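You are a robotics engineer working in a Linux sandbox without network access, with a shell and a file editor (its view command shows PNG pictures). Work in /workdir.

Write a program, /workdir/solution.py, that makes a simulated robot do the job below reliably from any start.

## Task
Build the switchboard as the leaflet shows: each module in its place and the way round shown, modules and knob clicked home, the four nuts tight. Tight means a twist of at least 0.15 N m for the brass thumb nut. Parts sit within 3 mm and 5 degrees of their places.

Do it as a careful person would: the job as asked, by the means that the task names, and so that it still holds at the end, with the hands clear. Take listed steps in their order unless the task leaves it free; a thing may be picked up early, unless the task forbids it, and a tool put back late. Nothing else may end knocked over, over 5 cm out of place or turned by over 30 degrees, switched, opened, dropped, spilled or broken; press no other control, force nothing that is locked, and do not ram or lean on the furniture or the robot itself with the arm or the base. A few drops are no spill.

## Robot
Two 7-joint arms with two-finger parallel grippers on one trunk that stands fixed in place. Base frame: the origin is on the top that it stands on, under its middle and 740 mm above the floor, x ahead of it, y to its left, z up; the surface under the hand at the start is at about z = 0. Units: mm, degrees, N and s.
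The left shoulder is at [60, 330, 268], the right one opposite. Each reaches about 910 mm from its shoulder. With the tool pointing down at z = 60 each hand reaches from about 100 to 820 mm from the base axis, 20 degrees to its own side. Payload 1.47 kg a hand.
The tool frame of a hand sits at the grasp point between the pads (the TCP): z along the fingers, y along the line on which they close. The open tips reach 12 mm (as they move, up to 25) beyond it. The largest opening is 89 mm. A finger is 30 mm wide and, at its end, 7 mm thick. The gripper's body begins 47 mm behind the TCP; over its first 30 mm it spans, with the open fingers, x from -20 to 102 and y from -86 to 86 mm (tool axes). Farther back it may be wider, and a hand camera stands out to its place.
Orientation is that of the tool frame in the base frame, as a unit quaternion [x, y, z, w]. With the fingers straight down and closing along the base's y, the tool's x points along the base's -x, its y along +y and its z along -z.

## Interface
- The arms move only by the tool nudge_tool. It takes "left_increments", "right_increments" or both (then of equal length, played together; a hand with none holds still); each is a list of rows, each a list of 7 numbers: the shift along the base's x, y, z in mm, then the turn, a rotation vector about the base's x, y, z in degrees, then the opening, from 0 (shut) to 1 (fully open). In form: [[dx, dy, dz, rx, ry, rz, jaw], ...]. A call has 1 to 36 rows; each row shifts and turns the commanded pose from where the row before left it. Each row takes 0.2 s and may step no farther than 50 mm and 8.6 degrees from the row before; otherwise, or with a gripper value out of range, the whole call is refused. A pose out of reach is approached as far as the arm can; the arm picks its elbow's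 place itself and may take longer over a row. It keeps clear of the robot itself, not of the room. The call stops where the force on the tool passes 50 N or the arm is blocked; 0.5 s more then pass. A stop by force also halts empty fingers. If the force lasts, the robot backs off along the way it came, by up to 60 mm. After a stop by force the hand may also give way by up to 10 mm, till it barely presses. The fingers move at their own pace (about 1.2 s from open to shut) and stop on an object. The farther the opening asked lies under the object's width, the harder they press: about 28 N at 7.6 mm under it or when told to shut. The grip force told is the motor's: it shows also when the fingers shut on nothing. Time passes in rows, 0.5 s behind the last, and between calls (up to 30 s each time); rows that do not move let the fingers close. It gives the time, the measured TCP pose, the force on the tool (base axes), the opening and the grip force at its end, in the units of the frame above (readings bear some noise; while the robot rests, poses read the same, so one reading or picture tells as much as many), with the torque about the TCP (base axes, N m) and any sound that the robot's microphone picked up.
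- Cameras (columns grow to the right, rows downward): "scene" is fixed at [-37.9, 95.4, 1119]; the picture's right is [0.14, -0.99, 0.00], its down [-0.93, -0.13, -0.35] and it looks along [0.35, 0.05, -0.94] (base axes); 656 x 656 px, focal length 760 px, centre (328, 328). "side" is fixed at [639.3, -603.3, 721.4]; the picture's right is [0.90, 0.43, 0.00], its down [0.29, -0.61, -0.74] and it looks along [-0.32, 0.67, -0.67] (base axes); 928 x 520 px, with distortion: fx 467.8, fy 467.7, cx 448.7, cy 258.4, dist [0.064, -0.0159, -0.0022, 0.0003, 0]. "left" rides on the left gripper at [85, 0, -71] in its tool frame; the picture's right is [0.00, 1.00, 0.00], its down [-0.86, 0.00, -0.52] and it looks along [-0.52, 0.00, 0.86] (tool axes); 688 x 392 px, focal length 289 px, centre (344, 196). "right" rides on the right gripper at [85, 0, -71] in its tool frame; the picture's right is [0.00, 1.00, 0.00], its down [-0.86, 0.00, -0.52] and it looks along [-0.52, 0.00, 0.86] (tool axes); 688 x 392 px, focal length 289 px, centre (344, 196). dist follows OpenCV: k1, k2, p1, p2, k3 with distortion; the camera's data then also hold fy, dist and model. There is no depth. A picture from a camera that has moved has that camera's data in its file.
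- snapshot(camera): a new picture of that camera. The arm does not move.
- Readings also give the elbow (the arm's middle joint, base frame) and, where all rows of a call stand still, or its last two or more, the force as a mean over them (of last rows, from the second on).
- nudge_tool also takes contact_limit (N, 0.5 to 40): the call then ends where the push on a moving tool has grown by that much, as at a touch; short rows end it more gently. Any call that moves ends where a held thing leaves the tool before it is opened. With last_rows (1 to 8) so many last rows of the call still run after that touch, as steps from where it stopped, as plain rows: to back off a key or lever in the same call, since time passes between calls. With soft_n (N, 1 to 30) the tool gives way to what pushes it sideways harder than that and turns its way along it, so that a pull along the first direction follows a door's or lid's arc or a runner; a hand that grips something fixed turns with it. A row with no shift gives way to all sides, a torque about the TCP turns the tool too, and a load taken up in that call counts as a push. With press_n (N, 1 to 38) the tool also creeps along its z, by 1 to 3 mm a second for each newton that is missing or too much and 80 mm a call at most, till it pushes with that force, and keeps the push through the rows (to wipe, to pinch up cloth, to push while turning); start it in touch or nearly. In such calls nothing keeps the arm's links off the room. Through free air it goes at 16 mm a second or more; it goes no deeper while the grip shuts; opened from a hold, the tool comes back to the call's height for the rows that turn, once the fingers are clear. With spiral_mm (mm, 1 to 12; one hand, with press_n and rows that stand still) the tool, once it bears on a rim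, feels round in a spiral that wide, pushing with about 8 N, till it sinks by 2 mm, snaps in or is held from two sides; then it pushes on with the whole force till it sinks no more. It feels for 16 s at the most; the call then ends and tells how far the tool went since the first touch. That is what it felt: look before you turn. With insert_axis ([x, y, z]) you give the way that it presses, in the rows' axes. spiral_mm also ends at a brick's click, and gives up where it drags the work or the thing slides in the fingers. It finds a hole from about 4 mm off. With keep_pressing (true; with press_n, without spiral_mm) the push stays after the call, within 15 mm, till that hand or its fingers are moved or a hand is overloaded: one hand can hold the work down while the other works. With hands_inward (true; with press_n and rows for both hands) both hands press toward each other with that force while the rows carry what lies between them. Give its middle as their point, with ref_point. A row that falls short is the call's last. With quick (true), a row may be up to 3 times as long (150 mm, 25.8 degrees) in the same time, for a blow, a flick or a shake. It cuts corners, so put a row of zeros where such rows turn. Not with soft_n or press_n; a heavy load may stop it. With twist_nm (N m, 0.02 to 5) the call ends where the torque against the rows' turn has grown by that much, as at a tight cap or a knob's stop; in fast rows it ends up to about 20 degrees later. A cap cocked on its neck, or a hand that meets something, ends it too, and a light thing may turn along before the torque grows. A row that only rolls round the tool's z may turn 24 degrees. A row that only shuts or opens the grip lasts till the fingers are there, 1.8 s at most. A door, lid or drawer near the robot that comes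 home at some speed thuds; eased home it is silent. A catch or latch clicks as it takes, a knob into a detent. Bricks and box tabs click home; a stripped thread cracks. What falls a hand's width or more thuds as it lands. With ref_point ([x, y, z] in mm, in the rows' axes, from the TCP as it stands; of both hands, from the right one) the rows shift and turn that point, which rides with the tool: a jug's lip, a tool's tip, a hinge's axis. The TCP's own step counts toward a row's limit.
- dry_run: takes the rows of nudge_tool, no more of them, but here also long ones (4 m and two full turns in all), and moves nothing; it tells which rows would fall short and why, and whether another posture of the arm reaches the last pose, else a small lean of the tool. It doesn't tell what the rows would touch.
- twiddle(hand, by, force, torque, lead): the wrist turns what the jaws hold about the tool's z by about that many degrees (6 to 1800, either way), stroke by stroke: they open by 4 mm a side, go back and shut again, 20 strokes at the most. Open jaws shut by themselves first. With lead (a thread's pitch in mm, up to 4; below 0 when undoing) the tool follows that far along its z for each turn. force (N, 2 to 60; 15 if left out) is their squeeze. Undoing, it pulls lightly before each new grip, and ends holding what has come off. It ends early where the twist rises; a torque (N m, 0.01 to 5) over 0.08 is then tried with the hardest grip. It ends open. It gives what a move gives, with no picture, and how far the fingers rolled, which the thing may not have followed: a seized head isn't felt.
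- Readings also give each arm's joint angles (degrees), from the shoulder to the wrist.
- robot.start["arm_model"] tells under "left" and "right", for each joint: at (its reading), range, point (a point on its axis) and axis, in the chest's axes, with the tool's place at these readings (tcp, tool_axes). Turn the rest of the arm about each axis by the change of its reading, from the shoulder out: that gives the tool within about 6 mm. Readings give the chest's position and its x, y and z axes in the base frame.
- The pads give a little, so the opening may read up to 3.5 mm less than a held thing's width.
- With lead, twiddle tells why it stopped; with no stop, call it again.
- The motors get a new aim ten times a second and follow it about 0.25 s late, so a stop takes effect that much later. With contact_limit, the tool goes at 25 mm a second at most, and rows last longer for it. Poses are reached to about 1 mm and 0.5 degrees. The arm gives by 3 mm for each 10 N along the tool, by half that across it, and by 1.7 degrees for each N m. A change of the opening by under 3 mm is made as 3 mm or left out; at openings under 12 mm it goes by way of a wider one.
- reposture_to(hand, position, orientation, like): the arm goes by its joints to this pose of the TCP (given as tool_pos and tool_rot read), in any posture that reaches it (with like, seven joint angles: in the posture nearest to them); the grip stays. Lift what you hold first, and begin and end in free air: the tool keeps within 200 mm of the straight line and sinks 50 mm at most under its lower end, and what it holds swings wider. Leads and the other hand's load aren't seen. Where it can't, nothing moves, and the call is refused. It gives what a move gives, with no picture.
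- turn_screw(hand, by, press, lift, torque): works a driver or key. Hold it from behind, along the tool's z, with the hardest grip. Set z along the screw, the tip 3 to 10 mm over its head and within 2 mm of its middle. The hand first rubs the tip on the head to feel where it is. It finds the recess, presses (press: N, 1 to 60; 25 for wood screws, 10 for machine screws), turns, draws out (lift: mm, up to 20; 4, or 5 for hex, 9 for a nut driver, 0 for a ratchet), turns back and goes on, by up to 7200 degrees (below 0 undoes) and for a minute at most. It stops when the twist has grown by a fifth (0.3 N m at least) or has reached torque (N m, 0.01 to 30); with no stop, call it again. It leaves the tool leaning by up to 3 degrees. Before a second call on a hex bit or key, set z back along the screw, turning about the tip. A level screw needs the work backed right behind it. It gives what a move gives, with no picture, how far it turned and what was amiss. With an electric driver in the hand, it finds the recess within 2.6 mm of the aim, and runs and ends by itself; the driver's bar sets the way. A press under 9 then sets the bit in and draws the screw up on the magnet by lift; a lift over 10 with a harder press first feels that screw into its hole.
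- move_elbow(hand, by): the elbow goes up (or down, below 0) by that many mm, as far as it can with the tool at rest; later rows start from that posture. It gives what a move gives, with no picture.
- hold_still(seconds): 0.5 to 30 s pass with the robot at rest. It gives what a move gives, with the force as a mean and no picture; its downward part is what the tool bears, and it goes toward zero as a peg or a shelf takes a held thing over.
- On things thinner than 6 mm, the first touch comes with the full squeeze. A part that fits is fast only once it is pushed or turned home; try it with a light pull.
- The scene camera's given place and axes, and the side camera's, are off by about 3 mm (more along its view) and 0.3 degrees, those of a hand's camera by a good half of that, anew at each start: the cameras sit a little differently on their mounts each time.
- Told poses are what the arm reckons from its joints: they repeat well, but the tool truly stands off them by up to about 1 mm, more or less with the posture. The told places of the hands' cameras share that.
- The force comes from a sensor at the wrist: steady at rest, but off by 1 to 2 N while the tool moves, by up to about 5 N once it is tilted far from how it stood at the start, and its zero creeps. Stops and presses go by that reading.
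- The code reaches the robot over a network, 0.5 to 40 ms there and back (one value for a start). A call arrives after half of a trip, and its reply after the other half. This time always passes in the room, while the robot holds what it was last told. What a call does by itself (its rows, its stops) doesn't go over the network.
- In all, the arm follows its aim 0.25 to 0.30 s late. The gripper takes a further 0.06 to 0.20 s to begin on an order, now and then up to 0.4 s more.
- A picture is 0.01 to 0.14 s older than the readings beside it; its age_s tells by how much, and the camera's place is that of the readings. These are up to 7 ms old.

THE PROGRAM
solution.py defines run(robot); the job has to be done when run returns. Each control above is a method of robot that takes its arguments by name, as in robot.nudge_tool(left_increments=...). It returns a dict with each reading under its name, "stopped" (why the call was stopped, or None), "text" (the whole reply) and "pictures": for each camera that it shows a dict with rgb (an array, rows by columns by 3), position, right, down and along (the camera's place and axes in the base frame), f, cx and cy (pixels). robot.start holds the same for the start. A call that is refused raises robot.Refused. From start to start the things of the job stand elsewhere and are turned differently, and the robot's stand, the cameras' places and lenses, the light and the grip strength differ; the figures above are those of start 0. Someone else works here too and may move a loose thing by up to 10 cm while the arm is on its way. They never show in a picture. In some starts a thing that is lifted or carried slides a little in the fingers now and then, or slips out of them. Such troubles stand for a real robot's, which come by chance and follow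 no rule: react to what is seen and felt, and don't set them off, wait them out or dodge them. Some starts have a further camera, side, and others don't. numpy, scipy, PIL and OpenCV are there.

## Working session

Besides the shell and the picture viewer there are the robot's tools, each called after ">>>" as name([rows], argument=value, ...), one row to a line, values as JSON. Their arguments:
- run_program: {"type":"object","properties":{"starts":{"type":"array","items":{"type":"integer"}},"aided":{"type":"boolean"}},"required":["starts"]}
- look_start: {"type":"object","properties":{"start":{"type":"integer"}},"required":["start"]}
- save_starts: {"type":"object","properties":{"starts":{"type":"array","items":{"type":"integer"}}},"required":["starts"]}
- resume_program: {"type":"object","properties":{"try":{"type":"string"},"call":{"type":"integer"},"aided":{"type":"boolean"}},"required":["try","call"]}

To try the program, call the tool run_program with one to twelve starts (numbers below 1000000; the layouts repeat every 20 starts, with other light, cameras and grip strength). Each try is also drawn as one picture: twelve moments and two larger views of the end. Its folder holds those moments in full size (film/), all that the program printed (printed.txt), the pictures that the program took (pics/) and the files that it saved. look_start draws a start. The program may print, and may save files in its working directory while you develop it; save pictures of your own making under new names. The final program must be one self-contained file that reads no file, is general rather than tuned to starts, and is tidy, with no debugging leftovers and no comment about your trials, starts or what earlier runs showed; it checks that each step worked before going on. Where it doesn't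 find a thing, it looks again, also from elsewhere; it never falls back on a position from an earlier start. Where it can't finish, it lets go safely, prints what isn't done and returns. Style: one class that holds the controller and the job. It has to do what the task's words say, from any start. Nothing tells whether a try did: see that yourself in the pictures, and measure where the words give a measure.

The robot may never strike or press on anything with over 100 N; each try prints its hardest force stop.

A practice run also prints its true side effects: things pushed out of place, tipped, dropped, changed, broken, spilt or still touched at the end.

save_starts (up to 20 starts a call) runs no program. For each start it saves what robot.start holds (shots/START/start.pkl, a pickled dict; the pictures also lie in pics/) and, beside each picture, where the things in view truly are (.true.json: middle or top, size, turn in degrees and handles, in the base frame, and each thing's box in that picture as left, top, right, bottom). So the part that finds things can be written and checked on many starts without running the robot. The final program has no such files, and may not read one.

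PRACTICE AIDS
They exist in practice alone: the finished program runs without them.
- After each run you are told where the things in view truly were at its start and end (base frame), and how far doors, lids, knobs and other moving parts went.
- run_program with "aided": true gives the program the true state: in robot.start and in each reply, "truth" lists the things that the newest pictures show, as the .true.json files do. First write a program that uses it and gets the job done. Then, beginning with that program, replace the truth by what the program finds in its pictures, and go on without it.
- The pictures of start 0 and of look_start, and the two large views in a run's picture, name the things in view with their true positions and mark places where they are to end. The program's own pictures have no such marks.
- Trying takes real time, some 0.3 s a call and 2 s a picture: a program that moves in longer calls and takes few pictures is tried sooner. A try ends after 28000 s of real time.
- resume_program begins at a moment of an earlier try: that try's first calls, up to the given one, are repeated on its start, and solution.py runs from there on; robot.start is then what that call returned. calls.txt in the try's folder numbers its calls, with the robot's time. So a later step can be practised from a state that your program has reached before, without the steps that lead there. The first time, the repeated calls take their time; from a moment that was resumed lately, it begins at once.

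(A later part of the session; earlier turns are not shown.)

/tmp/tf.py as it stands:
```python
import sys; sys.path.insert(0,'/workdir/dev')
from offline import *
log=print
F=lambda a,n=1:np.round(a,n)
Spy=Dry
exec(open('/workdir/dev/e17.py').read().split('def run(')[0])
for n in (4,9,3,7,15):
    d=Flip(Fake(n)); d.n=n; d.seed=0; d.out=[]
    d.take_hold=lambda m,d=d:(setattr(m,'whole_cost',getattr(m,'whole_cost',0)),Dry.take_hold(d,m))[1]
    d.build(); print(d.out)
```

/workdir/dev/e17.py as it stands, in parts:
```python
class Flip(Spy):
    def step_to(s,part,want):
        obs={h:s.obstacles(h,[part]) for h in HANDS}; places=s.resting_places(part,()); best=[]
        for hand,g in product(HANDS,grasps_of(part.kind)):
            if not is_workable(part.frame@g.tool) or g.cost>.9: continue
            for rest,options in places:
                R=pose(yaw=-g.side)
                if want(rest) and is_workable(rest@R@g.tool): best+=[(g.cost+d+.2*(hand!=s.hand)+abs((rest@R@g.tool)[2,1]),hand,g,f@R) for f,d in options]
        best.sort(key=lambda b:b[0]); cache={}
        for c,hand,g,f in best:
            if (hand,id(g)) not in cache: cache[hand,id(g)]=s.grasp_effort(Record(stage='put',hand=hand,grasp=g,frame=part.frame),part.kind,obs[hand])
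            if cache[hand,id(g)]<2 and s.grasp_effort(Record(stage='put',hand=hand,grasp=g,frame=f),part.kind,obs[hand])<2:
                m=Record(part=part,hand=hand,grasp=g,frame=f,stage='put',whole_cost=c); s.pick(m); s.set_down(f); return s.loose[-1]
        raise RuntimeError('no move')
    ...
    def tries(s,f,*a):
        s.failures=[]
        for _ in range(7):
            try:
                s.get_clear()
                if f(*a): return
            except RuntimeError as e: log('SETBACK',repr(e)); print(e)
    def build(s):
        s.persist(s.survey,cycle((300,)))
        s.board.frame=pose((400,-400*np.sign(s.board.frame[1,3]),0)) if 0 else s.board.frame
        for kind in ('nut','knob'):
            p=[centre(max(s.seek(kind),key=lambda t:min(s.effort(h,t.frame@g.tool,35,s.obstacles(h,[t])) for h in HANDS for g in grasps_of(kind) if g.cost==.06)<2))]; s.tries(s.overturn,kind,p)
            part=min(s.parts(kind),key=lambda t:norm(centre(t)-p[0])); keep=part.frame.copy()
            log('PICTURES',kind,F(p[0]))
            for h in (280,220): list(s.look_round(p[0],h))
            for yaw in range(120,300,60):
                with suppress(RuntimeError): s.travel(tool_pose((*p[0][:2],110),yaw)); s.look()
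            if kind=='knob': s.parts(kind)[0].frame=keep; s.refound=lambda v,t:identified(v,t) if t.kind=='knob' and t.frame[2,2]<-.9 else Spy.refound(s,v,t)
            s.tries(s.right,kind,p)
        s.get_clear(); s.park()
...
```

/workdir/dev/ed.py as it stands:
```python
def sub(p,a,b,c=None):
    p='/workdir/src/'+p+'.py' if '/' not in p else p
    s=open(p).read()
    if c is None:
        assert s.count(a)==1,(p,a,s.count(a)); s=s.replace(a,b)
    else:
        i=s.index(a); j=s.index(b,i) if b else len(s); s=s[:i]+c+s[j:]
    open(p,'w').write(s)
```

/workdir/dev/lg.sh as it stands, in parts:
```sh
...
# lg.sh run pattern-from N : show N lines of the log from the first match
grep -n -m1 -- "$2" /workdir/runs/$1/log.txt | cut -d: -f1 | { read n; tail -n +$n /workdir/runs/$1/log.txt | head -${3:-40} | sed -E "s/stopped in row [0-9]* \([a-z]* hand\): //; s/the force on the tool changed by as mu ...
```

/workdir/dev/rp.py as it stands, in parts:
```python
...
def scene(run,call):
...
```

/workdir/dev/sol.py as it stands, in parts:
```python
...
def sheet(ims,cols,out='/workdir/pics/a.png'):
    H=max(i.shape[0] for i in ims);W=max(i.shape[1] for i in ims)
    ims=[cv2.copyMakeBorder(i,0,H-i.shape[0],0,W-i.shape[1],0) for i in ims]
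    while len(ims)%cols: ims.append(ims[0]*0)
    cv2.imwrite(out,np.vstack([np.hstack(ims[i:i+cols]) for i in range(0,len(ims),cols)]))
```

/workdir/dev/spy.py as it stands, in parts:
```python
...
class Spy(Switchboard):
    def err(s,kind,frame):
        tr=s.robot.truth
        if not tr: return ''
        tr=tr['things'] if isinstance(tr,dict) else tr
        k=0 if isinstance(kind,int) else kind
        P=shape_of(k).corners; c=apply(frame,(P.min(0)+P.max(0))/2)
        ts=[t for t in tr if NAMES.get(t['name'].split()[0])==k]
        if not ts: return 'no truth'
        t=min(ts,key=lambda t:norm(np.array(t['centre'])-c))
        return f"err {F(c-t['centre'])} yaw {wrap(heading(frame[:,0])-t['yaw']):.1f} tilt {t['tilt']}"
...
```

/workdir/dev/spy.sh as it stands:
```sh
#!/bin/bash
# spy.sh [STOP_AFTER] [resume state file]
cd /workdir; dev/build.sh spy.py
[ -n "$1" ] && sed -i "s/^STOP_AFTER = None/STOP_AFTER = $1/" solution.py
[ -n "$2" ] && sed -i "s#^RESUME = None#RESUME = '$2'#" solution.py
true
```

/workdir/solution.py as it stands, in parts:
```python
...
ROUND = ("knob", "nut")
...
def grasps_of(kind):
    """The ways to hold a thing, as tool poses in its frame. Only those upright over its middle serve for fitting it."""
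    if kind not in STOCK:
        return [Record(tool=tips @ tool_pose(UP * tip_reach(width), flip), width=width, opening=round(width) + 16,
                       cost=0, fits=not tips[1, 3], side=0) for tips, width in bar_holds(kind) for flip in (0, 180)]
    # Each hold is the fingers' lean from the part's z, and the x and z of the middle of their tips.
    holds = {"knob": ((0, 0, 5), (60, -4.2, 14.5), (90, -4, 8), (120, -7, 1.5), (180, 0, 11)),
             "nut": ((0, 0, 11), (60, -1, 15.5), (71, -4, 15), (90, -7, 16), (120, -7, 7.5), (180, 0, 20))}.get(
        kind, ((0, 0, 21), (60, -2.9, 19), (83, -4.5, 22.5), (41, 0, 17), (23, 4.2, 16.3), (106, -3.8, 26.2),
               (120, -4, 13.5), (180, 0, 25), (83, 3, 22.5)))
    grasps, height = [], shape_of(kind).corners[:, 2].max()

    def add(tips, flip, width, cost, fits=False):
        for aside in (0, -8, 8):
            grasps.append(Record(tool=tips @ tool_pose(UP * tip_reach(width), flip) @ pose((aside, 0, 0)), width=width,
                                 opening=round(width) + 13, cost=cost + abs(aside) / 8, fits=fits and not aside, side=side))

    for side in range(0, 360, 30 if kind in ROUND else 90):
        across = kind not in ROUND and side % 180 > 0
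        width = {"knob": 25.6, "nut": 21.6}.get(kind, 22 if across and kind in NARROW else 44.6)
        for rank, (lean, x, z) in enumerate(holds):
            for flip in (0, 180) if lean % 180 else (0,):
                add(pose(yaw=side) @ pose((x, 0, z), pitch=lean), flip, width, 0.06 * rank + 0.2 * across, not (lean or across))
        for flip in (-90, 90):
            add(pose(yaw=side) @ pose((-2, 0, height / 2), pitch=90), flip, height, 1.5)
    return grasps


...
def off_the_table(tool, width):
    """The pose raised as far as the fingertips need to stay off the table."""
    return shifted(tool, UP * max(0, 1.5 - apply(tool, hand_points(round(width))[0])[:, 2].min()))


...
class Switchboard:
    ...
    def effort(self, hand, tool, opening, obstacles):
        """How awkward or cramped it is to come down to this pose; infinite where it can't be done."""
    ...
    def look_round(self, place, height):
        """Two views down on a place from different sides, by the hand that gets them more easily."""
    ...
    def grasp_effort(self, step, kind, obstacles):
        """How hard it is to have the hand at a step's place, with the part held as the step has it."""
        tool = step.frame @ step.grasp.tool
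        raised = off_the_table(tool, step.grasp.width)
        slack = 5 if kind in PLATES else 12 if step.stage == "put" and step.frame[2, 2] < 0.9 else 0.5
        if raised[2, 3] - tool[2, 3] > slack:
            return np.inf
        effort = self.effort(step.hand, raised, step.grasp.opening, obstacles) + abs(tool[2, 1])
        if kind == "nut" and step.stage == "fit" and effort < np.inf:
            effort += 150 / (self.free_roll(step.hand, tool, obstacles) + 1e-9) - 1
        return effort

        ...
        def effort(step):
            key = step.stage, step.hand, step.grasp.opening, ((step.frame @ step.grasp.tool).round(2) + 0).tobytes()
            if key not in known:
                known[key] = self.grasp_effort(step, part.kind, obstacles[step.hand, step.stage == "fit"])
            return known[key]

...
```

View /workdir/pics/a.png

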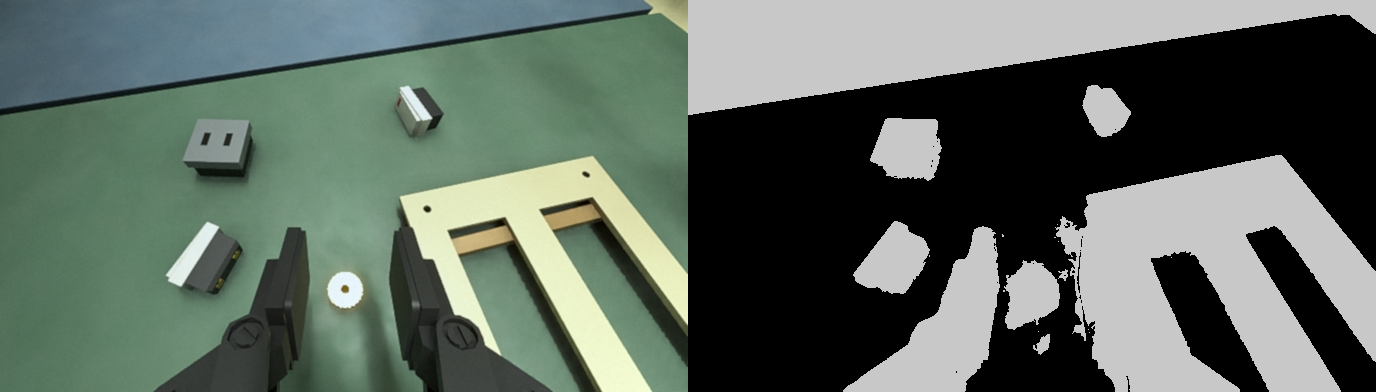

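```bash
cd /workdir; f(){ sed -E "s/stopped in row [0-9]* \([a-z]* hand\): //; s/the force on the tool changed by as much.*/TOUCH/; s/ nudge//; s/\{'contact_limit': ([0-9.]+)\}/cl\1/; s/ +$//; s/-0\.0/0/g; s/\.0\b//g; s/ no truth//" | cut -c1-130; }; sed -n '/^PICTURES nut/,/^OVERTURN knob/p' runs/027_start24/log.txt | grep -v "rocker at\|socket at\|snapshot\|fan at\|lamp at\|charger at" | f | head -50; cd dev; python - <<'EOF'
from rp import *
ims=[]
for run,c in (('027_start4',85),('027_start29',75)):
    s,pic=scene(run,c); ims.append(cv2.resize(pic['rgb'][130:392,200:490,::-1],None,fx=2,fy=2))
sheet(ims,2)
EOF
```

```text
PICTURES nut 580 -383.3 10.9
  #50 108s repos r 579.9 -287.3 175.7 89.7 31 -0.1 F 0.1 -0.5 0 T 0.07 0.02 02 w 34.9 g 0
  #52 113s repos r 580.4 -479.3 175.7 -90 31.1 0.2 F 0.7 -0.1 -0.6 T 0.04 0.08 0.05 w 34.9 g 0
  #54 119s repos r 511.5 -315.6 115.1 135.2 30.9 0 F 0.5 -0.8 0.3 T 0.10 0.09 0.01 w 34.9 g 0.1
    nut at 502.2 -280.2 0 25.2 0 0 q 0.56 m 0.87 from 230
    nut at 589.1 -375.2 10.9 -120.8 90 28.9 q 0.67 m 0.69 from 217
  #56 125s repos r 580 -479.3 115.3 -89.7 31 0.1 F 0.6 -0.1 -0.4 T 0.04 0.07 0.05 w 34.9 g 0
    nut at 589.7 -376.4 10.9 -121.4 90 28.9 q 0.53 m 0.69 from 219
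  #58 132s repos r 580.2 -383.4 110.4 120 -0.2 0 F -0.1 -0.2 0.1 T 0.02 02 0.01 w 34.9 g 0
    nut at 589.7 -376 10.9 -121.2 90 28.9 q 0.53 m 0.72 from 191
  #60 138s repos r 580 -383.5 109.7 180 -0.1 0 F 0.4 -0.2 -0.2 T 0.03 0.06 0.01 w 34.9 g 0.1
    nut at 589.5 -375.9 10.9 -119.8 90 28.9 q 0.55 m 0.76 from 185
  #62 141s repos r 580 -383.9 109.5 -119.8 -0.1 0.1 F 0.6 0.1 0.1 T 02 0.09 01 w 34.9 g 0
    nut at 502.3 -279.8 0 23.9 0 0 q 0.73 m 0.81 from 219
    nut at 589.5 -375.8 10.9 -121 90 28.9 q 0.53 m 0.75 from 184
RIGHT nut 0
  move right cost 3.12 put from 565 -390 31 30 -30 0 to 589 -400 28 -60 60 0
  #64 146s repos r 565 -389.8 111.1 29.9 -30.2 0.2 F 0.8 -0.3 -0.3 T 0.05 0.08 0.06 w 34.9 g 0.1
    nut at 502.8 -279.6 0 23.3 0 0 q 0.65 m 0.58 from 211
    nut at 589.2 -376 10.9 -120.6 90 28.9 q 0.57 m 0.60 from 179
  #66 148s r 564.7 -390.6 71.8 30.6 -30.2 0.2 F 0.8 -0.3 0.1 T 0.04 0.11 0.06 w 34.9 g 0
  #67 150s r 565.2 -390.3 31.3 30.6 -30.1 0.2 F 0.4 -0.3 -0.1 T 0.03 0.06 0.05 w 34.9 g 0.1 cl6
  #68 151s r 565.2 -390.3 31.2 30.6 -30.1 0.2 F 0.9 -0.4 0 T 0.04 0.11 0.07 w 0 g 22.2
  #69 153s r 565.2 -390.3 31.2 30.6 -30.1 0.2 F 0.6 -0.5 0 T 0.05 0.08 0.07 w 34.9 g 0.1
SETBACK RuntimeError("the fingers didn't close on the nut")
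  #70 154s r 564.6 -390.2 134.5 30.5 -30 0.2 F 1 -0.1 -0.1 T 0.01 0.11 0.04 w 34.9 g 0
RIGHT nut 0
  move right cost 3.80 put from 565 -390 31 30 -30 0 to 588 -400 28 -60 60 0
  #71 156s repos r 565.5 -390.4 111.6 30.5 -30.2 0.2 F 0.8 -0.6 0.1 T 0.06 0.11 0.08 w 34.9 g 0
    nut at 502.7 -279.2 0 22.8 0 0 q 0.66 m 0.61 from 213
    gone nut 589.2 -376 10.9
SETBACK RuntimeError("the nut wasn't seen where it lay")
  inspect nut 578 -383 11
  #73 159s repos r 578.4 -286.3 176 89.9 30.8 -0.1 F -0.1 -0.4 0 T 0.05 02 0.02 w 34.9 g 0.1
    nut at 391.4 -176.8 0 -143.9 0 0 q 0.68 m 0.71 from 366
    nut at 480.1 -395.2 10.9 -125.1 -90 0 q 0.54 m 0.77 from 296
RIGHT nut 0
  move right cost 5.33 put from 494 -376 29 -125 0 0 to 574 -393 29 60 0 0
  #75 168s repos r 493.5 -375.6 108.7 -125.1 -0.1 -0.1 F 0.2 0 0 T 01 0.03 0.00 w 34.9 g 0.1
    nut at 502.2 -280.1 0 26.9 0 0 q 0.60 m 0.76 from 186
    nut at 480.3 -395.3 10.9 -123.6 -90 0 q 0.65 m 0.72 from 201
  #77 171s r 493.7 -375.6 68.6 -123.9 -0.1 -0.1 F 0.2 -0.3 -0.2 T 0.04 0.01 0.01 w 34.9 g 0
  #78 174s r 493.2 -375.3 29.1 -123.9 -0.1 0.1 F 0.2 -0.1 -0.1 T 0.01 0.01 0.00 w 34.9 g 0 cl6
  #79 175s r 493.8 -374.7 29.1 -123.4 -0.1 0.1 F 0.3 -0.3 0.4 T 0.04 0.04 0.01 w 21.2 g 27.8
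  #80 177s r 492.9 -375.5 109.6 -123.4 -0.1 0.1 F -0.1 -0.1 -0.6 T 0.02 03 0.00 w 21.2 g 28.1
  #81 181s repos r 574.8 -392.6 108.7 60 -0.1 0.1 F 0.3 0 -0.5 T 01 0.04 0.00 w 21.2 g 28
    grip -2.2 -0.5 0.1 0 0 -0.2 part z -26.2 -0.5 17.9
  #83 183s r 573.2 -394.3 108.6 60 -0.1 0.1 F 0.1 0 -0.4 T 01 0.02 0.00 w 21.2 g 28
  #84 186s r 572.8 -394.6 58.7 60.1 -0.1 0.1 F -0.2 -0.2 -0.4 T 0.03 02 0.01 w 21.2 g 27.7 cl8
  #85 188s r 573.3 -394.9 28.8 60.1 -0.1 0.1 F -0.1 -0.3 0.5 T 0.04 0.02 0.01 w 21.2 g 27.8 cl3 TOUCH
```

View /workdir/pics/a.png

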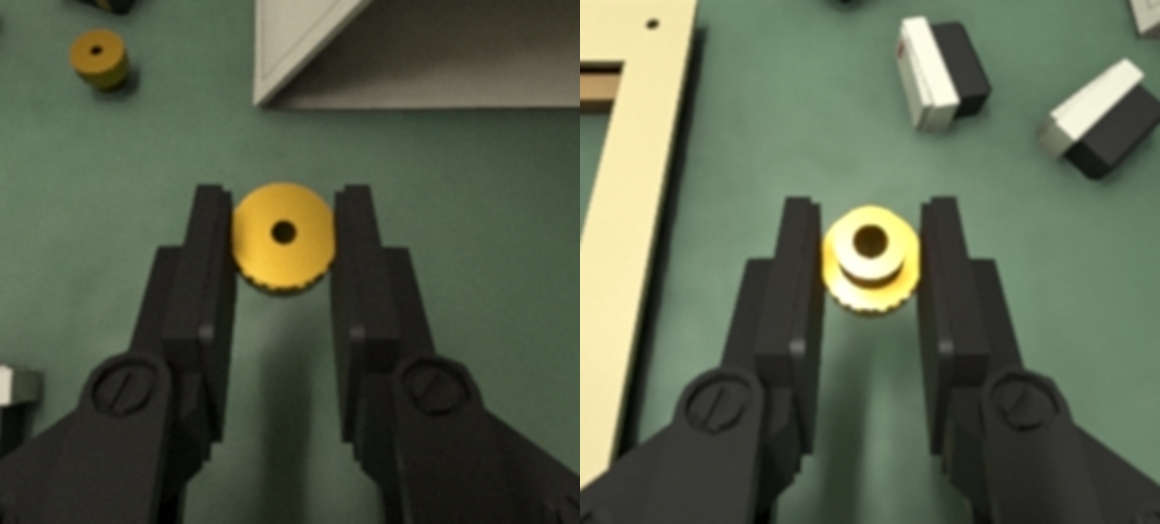

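```bash
cd /workdir/dev; python - <<'EOF'
from ed import sub
sub('c_body','(60, -4.2, 14.5), (90, -4, 8)','(60, -4, 11.5), (90, -6, 8)')
sub('c_body','(60, -1, 15.5), (71, -4, 15), (90, -7, 16)','(60, -5.5, 12.5), (60, -1.9, 12.5), (90, -7, 16)')
sub('e3_job','12 if step.stage == "put" and step.frame[2, 2] < 0.9 else 0.5','12 if step.stage == "put" and (kind in ROUND or step.frame[2, 2] < 0.9) else 0.5')
sub('./e17.py',"            if kind=='knob': s.parts","            s.tries(s.right","")
sub('./e17.py',"            for h in (280,220): list(s.look_round(p[0],h))\n","            s.tries(s.right","            list(s.look_round(p[0],280))\n")
sub('./e17.py',"or g.cost>.9: continue","or g.cost>.9 or abs((part.frame@g.tool)[2,1])>.2: continue")
sub('./e17.py',"min(s.effort(h,t.frame@g.tool,35,","min(s.effort(h,off_the_table(t.frame@g.tool,22),35,")
EOF
cd ..; dev/spy.sh; cat dev/e17.py >> solution.py; python /tmp/tf.py 2>&1 | grep -v "^no move" | uniq | tr '\n' ';' | sed 's/OVERTURN/O/g; s/SETBACK RuntimeError//g' | cut -c1-700
```

```text
1948 solution.py
O nut 1.0;O nut 0.0;PICTURES nut [480.  -26.9   9. ];RIGHT nut -1.0;RIGHT nut 0.0;RIGHT nut 1.0;O knob 1.0;O knob 0.0;PICTURES knob [460.   53.1   8. ];RIGHT knob -1.0;RIGHT knob 0.0;RIGHT knob 1.0;['nutR~0.2', 'nutR~0.4', 'nutR~4.1', 'nutR~2.5', 'knoR~0.1', 'knoR~0.2', 'knoL~4.6', 'knoL~2.7'];O nut 1.0;O nut 0.0;PICTURES nut [460.  416.8   9. ];RIGHT nut -1.0;RIGHT nut 0.0;RIGHT nut 1.0;O knob 1.0;O knob 0.0;PICTURES knob [440.  376.8   8. ];RIGHT knob -1.0;RIGHT knob 0.0;RIGHT knob 1.0;['nutL~0.3', 'nutL~0.2', 'nutL~5.3', 'nutL~2.8', 'knoL~0.2', 'knoL~0.3', 'knoL~5.7', 'knoL~2.7'];O nut 1.0;O nut 0.0;('no move');O nut 0.0;('no move');O nut 0.0;('no move');O nut 0.0;('no move');O nut 0.0;('
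```

>>> run_program(starts=[4,24,29,7], aided=true)

```text
start 4: the program ran to its end; ended at 283 s after 142 calls; force stops 0; side effects: none; picture: runs/028_start4/film.png
truly, at the start (base frame, mm): wooden back box middle [246.0, -66.0, 33.0], turned 79.0 degrees; module grid middle [283.0, 216.0, 17.0], turned -91.0 degrees; cover plate middle [253.0, -430.0, 17.0], turned -85.0 degrees; rocker switch module middle [489.0, 292.0, 11.0], turned 167.0 degrees; five-pin socket module middle [461.0, -124.0, 14.0], turned 125.0 degrees; trip breaker module middle [441.0, 400.0, 11.0], turned -70.0 degrees; rocker switch module middle [502.0, 173.0, 11.0], turned 117.0 degrees; five-pin socket module middle [633.0, 212.0, 14.0], turned 57.0 degrees; rocker switch module middle [440.0, 145.0, 11.0], turned 13.0 degrees; rocker switch module middle [491.0, -226.0, 11.0], turned -113.0 degrees; fan regulator module middle [416.0, -262.0, 19.0], turned -110.0 degrees; pilot lamp module middle [401.0, -354.0, 11.0], turned -176.0 degrees; rocker switch module middle [433.0, -600.0, 11.0], turned 66.0 degrees; charging socket module middle [395.0, -470.0, 14.0], turned -116.0 degrees; rocker switch module middle [474.0, -417.0, 11.0], turned -84.0 degrees; regulator knob middle [460.0, 51.0, 8.0], turned -179.0 degrees
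truly, at the end (base frame, mm): wooden back box middle [246.0, -66.0, 33.0], turned 79.0 degrees; module grid middle [283.0, 216.0, 17.0], turned -91.0 degrees; cover plate middle [253.0, -430.0, 17.0], turned -85.0 degrees; rocker switch module middle [489.0, 292.0, 11.0], turned 167.0 degrees; five-pin socket module middle [461.0, -124.0, 14.0], turned 125.0 degrees; trip breaker module middle [441.0, 400.0, 11.0], turned -70.0 degrees; rocker switch module middle [502.0, 173.0, 11.0], turned 117.0 degrees; five-pin socket module middle [633.0, 212.0, 14.0], turned 57.0 degrees; rocker switch module middle [440.0, 145.0, 11.0], turned 13.0 degrees; rocker switch module middle [491.0, -226.0, 11.0], turned -113.0 degrees; fan regulator module middle [416.0, -262.0, 19.0], turned -110.0 degrees; pilot lamp module middle [401.0, -354.0, 11.0], turned -176.0 degrees; rocker switch module middle [433.0, -600.0, 11.0], turned 66.0 degrees; charging socket module middle [395.0, -470.0, 14.0], turned -116.0 degrees; rocker switch module middle [474.0, -417.0, 11.0], turned -84.0 degrees; regulator knob middle [442.0, 34.0, 8.0], turned -161.0 degrees
no move
no move
no move
no move
no move
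no move

start 24: the program ran to its end; ended at 270 s after 140 calls; force stops 0; side effects: none; picture: runs/028_start24/film.png
truly, at the start (base frame, mm): wooden back box middle [246.0, -66.0, 33.0], turned 79.0 degrees; module grid middle [283.0, 216.0, 17.0], turned -91.0 degrees; cover plate middle [253.0, -430.0, 17.0], turned -85.0 degrees; rocker switch module middle [489.0, 292.0, 11.0], turned 167.0 degrees; five-pin socket module middle [461.0, -123.0, 14.0], turned 125.0 degrees; trip breaker module middle [440.0, 400.0, 11.0], turned -70.0 degrees; rocker switch module middle [502.0, 173.0, 11.0], turned 117.0 degrees; five-pin socket module middle [633.0, 212.0, 14.0], turned 57.0 degrees; rocker switch module middle [440.0, 145.0, 11.0], turned 13.0 degrees; rocker switch module middle [492.0, -226.0, 11.0], turned -113.0 degrees; fan regulator module middle [416.0, -262.0, 19.0], turned -110.0 degrees; pilot lamp module middle [402.0, -354.0, 11.0], turned -176.0 degrees; rocker switch module middle [434.0, -600.0, 11.0], turned 66.0 degrees; charging socket module middle [395.0, -470.0, 14.0], turned -116.0 degrees; rocker switch module middle [474.0, -417.0, 11.0], turned -84.0 degrees; regulator knob middle [460.0, 52.0, 8.0], turned -178.0 degrees
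truly, at the end (base frame, mm): wooden back box middle [246.0, -66.0, 33.0], turned 79.0 degrees; module grid middle [283.0, 216.0, 17.0], turned -91.0 degrees; cover plate middle [253.0, -430.0, 17.0], turned -85.0 degrees; rocker switch module middle [489.0, 292.0, 11.0], turned 167.0 degrees; five-pin socket module middle [461.0, -123.0, 14.0], turned 125.0 degrees; trip breaker module middle [440.0, 400.0, 11.0], turned -70.0 degrees; rocker switch module middle [502.0, 173.0, 11.0], turned 117.0 degrees; five-pin socket module middle [633.0, 212.0, 14.0], turned 57.0 degrees; rocker switch module middle [440.0, 145.0, 11.0], turned 13.0 degrees; rocker switch module middle [492.0, -226.0, 11.0], turned -113.0 degrees; fan regulator module middle [416.0, -262.0, 19.0], turned -110.0 degrees; pilot lamp module middle [402.0, -354.0, 11.0], turned -176.0 degrees; rocker switch module middle [434.0, -600.0, 11.0], turned 66.0 degrees; charging socket module middle [395.0, -470.0, 14.0], turned -116.0 degrees; rocker switch module middle [474.0, -417.0, 11.0], turned -84.0 degrees; regulator knob middle [499.0, 57.0, 8.0], turned -10.0 degrees
no move
no move
no move
no move
no move
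no move

start 29: the program ran to its end; ended at 356 s after 169 calls; force stops 0; side effects: none; picture: runs/028_start29/film.png
truly, at the start (base frame, mm): wooden back box middle [230.0, 12.0, 33.0], turned 56.0 degrees; module grid middle [274.0, 348.0, 17.0], turned -93.0 degrees; cover plate middle [278.0, -289.0, 17.0], turned -90.0 degrees; rocker switch module middle [471.0, -199.0, 11.0], turned 15.0 degrees; five-pin socket module middle [492.0, 97.0, 14.0], turned 85.0 degrees; trip breaker module middle [557.0, 395.0, 11.0], turned -20.0 degrees; rocker switch module middle [496.0, 288.0, 11.0], turned 172.0 degrees; five-pin socket module middle [450.0, 534.0, 14.0], turned 8.0 degrees; rocker switch module middle [516.0, 199.0, 11.0], turned -51.0 degrees; rocker switch module middle [536.0, -224.0, 11.0], turned -48.0 degrees; fan regulator module middle [428.0, -127.0, 19.0], turned -46.0 degrees; pilot lamp module middle [478.0, 13.0, 11.0], turned 75.0 degrees; rocker switch module middle [509.0, -401.0, 11.0], turned 145.0 degrees; charging socket module middle [494.0, -496.0, 14.0], turned 74.0 degrees; rocker switch module middle [311.0, -504.0, 11.0], turned -172.0 degrees; regulator knob middle [407.0, 308.0, 8.0], turned -89.0 degrees
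truly, at the end (base frame, mm): wooden back box middle [230.0, 12.0, 33.0], turned 56.0 degrees; module grid middle [274.0, 348.0, 17.0], turned -93.0 degrees; cover plate middle [278.0, -289.0, 17.0], turned -90.0 degrees; rocker switch module middle [471.0, -199.0, 11.0], turned 15.0 degrees; five-pin socket module middle [492.0, 97.0, 14.0], turned 85.0 degrees; trip breaker module middle [557.0, 395.0, 11.0], turned -20.0 degrees; rocker switch module middle [496.0, 288.0, 11.0], turned 172.0 degrees; five-pin socket module middle [450.0, 534.0, 14.0], turned 8.0 degrees; rocker switch module middle [516.0, 199.0, 11.0], turned -51.0 degrees; rocker switch module middle [536.0, -224.0, 11.0], turned -48.0 degrees; fan regulator module middle [428.0, -127.0, 19.0], turned -46.0 degrees; pilot lamp module middle [478.0, 13.0, 11.0], turned 75.0 degrees; rocker switch module middle [509.0, -401.0, 11.0], turned 145.0 degrees; charging socket module middle [494.0, -496.0, 14.0], turned 74.0 degrees; rocker switch module middle [311.0, -504.0, 11.0], turned -172.0 degrees; regulator knob middle [418.0, 334.0, 8.0], turned -177.0 degrees
the knob lies otherwise than it seemed
the knob lies otherwise than it seemed
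the knob lies otherwise than it seemed
the knob lies otherwise than it seemed
the knob lies otherwise than it seemed
the knob lies otherwise than it seemed

start 7: the program ran to its end; ended at 201 s after 91 calls; force stops 0; side effects: none; picture: runs/028_start7/film.png
truly, at the start (base frame, mm): wooden back box middle [208.0, 112.0, 33.0], turned 60.0 degrees; module grid middle [249.0, 432.0, 17.0], turned -75.0 degrees; cover plate middle [273.0, -208.0, 17.0], turned -80.0 degrees; rocker switch module middle [447.0, 293.0, 11.0], turned 44.0 degrees; five-pin socket module middle [577.0, 447.0, 14.0], turned -98.0 degrees; trip breaker module middle [562.0, 551.0, 11.0], turned 63.0 degrees; rocker switch module middle [522.0, 296.0, 11.0], turned -6.0 degrees; five-pin socket module middle [411.0, 444.0, 14.0], turned 15.0 degrees; rocker switch module middle [450.0, 370.0, 11.0], turned -177.0 degrees; rocker switch module middle [416.0, 45.0, 11.0], turned -120.0 degrees; fan regulator module middle [443.0, -254.0, 19.0], turned -24.0 degrees; pilot lamp module middle [539.0, -208.0, 11.0], turned -42.0 degrees; rocker switch module middle [428.0, -177.0, 11.0], turned 61.0 degrees; charging socket module middle [464.0, -77.0, 14.0], turned -52.0 degrees; rocker switch module middle [534.0, -285.0, 11.0], turned 163.0 degrees; regulator knob middle [377.0, 212.0, 8.0], turned -97.0 degrees
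truly, at the end (base frame, mm): wooden back box middle [208.0, 112.0, 33.0], turned 60.0 degrees; module grid middle [249.0, 432.0, 17.0], turned -75.0 degrees; cover plate middle [273.0, -208.0, 17.0], turned -80.0 degrees; rocker switch module middle [447.0, 293.0, 11.0], turned 44.0 degrees; five-pin socket module middle [577.0, 447.0, 14.0], turned -98.0 degrees; trip breaker module middle [562.0, 551.0, 11.0], turned 63.0 degrees; rocker switch module middle [522.0, 296.0, 11.0], turned -6.0 degrees; five-pin socket module middle [411.0, 444.0, 14.0], turned 15.0 degrees; rocker switch module middle [450.0, 370.0, 11.0], turned -177.0 degrees; rocker switch module middle [416.0, 45.0, 11.0], turned -120.0 degrees; fan regulator module middle [443.0, -254.0, 19.0], turned -24.0 degrees; pilot lamp module middle [539.0, -208.0, 11.0], turned -42.0 degrees; rocker switch module middle [428.0, -177.0, 11.0], turned 61.0 degrees; charging socket module middle [464.0, -77.0, 14.0], turned -52.0 degrees; rocker switch module middle [534.0, -285.0, 11.0], turned 163.0 degrees; regulator knob middle [377.0, 212.0, 8.0], turned -97.0 degrees
no move
no move
no move
no move
no move
no move
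no move
no move
no move
no move
no move
no move
no move
```

```bash
cd /workdir; for r in 4 24 29 7; do echo -n "$r: "; grep "^RIGHT\|^OVERTURN\|^SETBACK" runs/028_start$r/log.txt | grep -v "no move" | uniq | sed 's/OVERTURN/O/; s/RIGHT/R/; s/SETBACK.*/!/' | tr '\n' ';'; echo; done; sed -n '/^RIGHT knob/,$p' runs/028_start29/log.txt | grep "knob\|move" | cut -c1-130 | head -24; grep -h "grip" runs/028_start{4,24,29,7}/log.txt | cut -c1-70
```

```text
4: O nut 1.0;O nut 0.0;R nut 0.0;R nut 1.0;O knob 1.0;O knob 0.0;R knob -1.0;R knob 0.0;R knob 1.0;
24: O nut 1.0;O nut 0.0;R nut 0.0;R nut 1.0;O knob 1.0;O knob 0.0;R knob -1.0;R knob 0.0;R knob 1.0;
29: O nut 1.0;O nut 0.0;R nut -1.0;R nut 0.0;R nut 1.0;O knob 1.0;O knob 0.0;!;O knob 0.0;!;O knob 0.0;!;O knob 0.0;!;O knob 0.0;!;O knob 0.0;!;R knob 0.0;R knob 1.0;
7: O nut 1.0;O nut 0.0;R nut 0.0;R nut 1.0;O knob 1.0;R knob 1.0;
RIGHT knob 0.0
  move right cost 3.13 put from 427 369 30 30 -30 0 to 429 320 24 -60 60 0
    knob at 447.5 377.7 12.9 29.6 -90.0 0.0 q 0.44 m 0.77 from 175 err -0.5 -0.2 -0.1 yaw 89.6 tilt 90
  #155 reposture_to REFUSED it found no way there; nothing moved
RIGHT knob 1.0
    knob at 421.0 334.8 0.0 -60.0 -0.0 0.0 q 0.63 m 0.90 from 200 err 3.0 0.8 0.0 yaw 117.0 tilt 0
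    grip -0.8 -0.3 1.0 -0.0 0.1 -0.0 part z -14.4 -0.3 27.4 no truth
    grip -1.4 -0.6 0.3 0.0 0.3 0.0 part z -13.2 -0.6 29.7 no truth
    grip -2.5 0.3 1.7 -0.1 -0.1 -0.0 part z -14.4 0.3 28.8 err -0.1 0.
    grip 2.0 -1.3 2.2 0.1 -0.6 0.0 part z -0.2 -1.3 20.2 err -1.6 -0.3
    grip 0.3 1.0 0.3 -0.1 -0.1 -0.2 part z -1.9 1.0 18.3 err -1.8 -0.3
    grip -0.6 -1.4 0.1 0.1 -0.1 0.1 part z -12.6 -1.4 27.2 err -1.0 -0
    grip -5.1 0.3 0.8 0.0 0.0 0.0 part z -18.7 0.3 27.1 no truth
    grip 1.5 0.8 0.1 -0.0 0.3 0.0 part z -10.3 0.8 29.5 no truth
    grip -5.0 -0.8 2.0 0.1 0.2 0.1 part z -17.0 -0.8 29.1 err 1.0 1.8 
    grip 1.4 1.0 2.8 -0.0 -0.1 -0.0 part z -0.8 1.0 20.8 err 0.5 0.6 -
    grip -0.8 1.5 0.4 -0.1 0.1 -0.2 part z -3.0 1.5 18.4 err 1.0 0.4 -
    grip -0.5 0.7 0.4 -0.0 -0.0 -0.1 part z -12.5 0.7 27.5 err 0.6 -0.
    grip -1.4 2.4 1.0 -0.0 0.1 0.0 part z -14.9 2.4 27.3 no truth
    grip 3.8 -0.6 4.3 -0.0 -0.0 -0.1 part z 6.8 -0.6 19.4 no truth
    grip -1.8 -0.8 0.3 0.1 0.4 0.2 part z 1.2 -0.8 15.3 no truth
    grip 1.6 -0.6 0.0 0.0 0.2 -0.0 part z -10.2 -0.6 29.4 no truth
    grip -1.8 1.6 1.5 -0.1 -0.1 -0.0 part z -13.7 1.6 28.6 err -1.6 0.
    grip 0.2 -0.7 0.3 0.0 0.3 0.1 part z -11.7 -0.7 27.4 err -0.3 -0.5
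    grip -3.6 1.6 0.9 -0.0 0.1 -0.0 part z -17.2 1.6 27.3 no truth
    grip 1.0 1.7 -0.1 -0.0 0.2 0.2 part z -10.8 1.7 29.3 no truth
```

```bash
cd /workdir; ls; wc -l src/*.py; cat dev/build.sh; cat dev/spy.sh; ls dev
```

```text
dev
pics
runs
shots
solution.py
src
start0
tab.py
  158 src/a_head.py
  164 src/b1_shapes.py
  153 src/b2_edges.py
  217 src/b3_colours.py
  227 src/c_body.py
  199 src/e1_moves.py
  265 src/e2_looks.py
  474 src/e3_job.py
 1857 total
#!/bin/bash
# build.sh lab file -> experiment;  build.sh [devfile] -> whole program
cd /workdir
if [ "$1" = lab ]; then cat src/a_head.py src/c_body.py dev/lab.py dev/$2 > solution.py
else cat src/*.py > solution.py; [ -n "$1" ] && cat dev/$1 >> solution.py; fi
python3 -c "import ast;ast.parse(open('solution.py').read())" && wc -l solution.py
#!/bin/bash
# spy.sh [STOP_AFTER] [resume state file]
cd /workdir; dev/build.sh spy.py
[ -n "$1" ] && sed -i "s/^STOP_AFTER = None/STOP_AFTER = $1/" solution.py
[ -n "$2" ] && sed -i "s#^RESUME = None#RESUME = '$2'#" solution.py
true
base.py
build.sh
dbg.py
dbg2.py
dbg3.py
dbg4.py
dbg5.py
dbg6.py
dims.py
dims2.py
drops.py
dump.py
e1.py
e10.py
e11.py
e12.py
e13.py
e14.py
e15.py
e16.py
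e17.py
e2.py
e3.py
e4.py
e5.py
e6.py
e7.py
e8.py
e9.py
ed.py
feat.pkl
geo.py
geo2.py
grips.py
hov.py
kin.py
lab.py
labels.pkl
lg.sh
mont.py
mounts.pkl
offline.py
press.py
prof.py
rect.py
rp.py
shp.py
sol.py
spy.py
spy.sh
sum.sh
t1.py
t10.py
t11.py
t12.py
t13.py
t14.py
t15.py
t16.py
t17.py
t18.py
t19.py
t2.py
t20.py
t21.py
t22.py
t23.py
t24.py
t25.py
t26.py
t27.py
t28.py
t29.py
t3.py
t30.py
t31.py
t32.py
t4.py
t5.py
t6.pkl
t6.py
t7.pkl
t7.py
t8.py
t9.py
```

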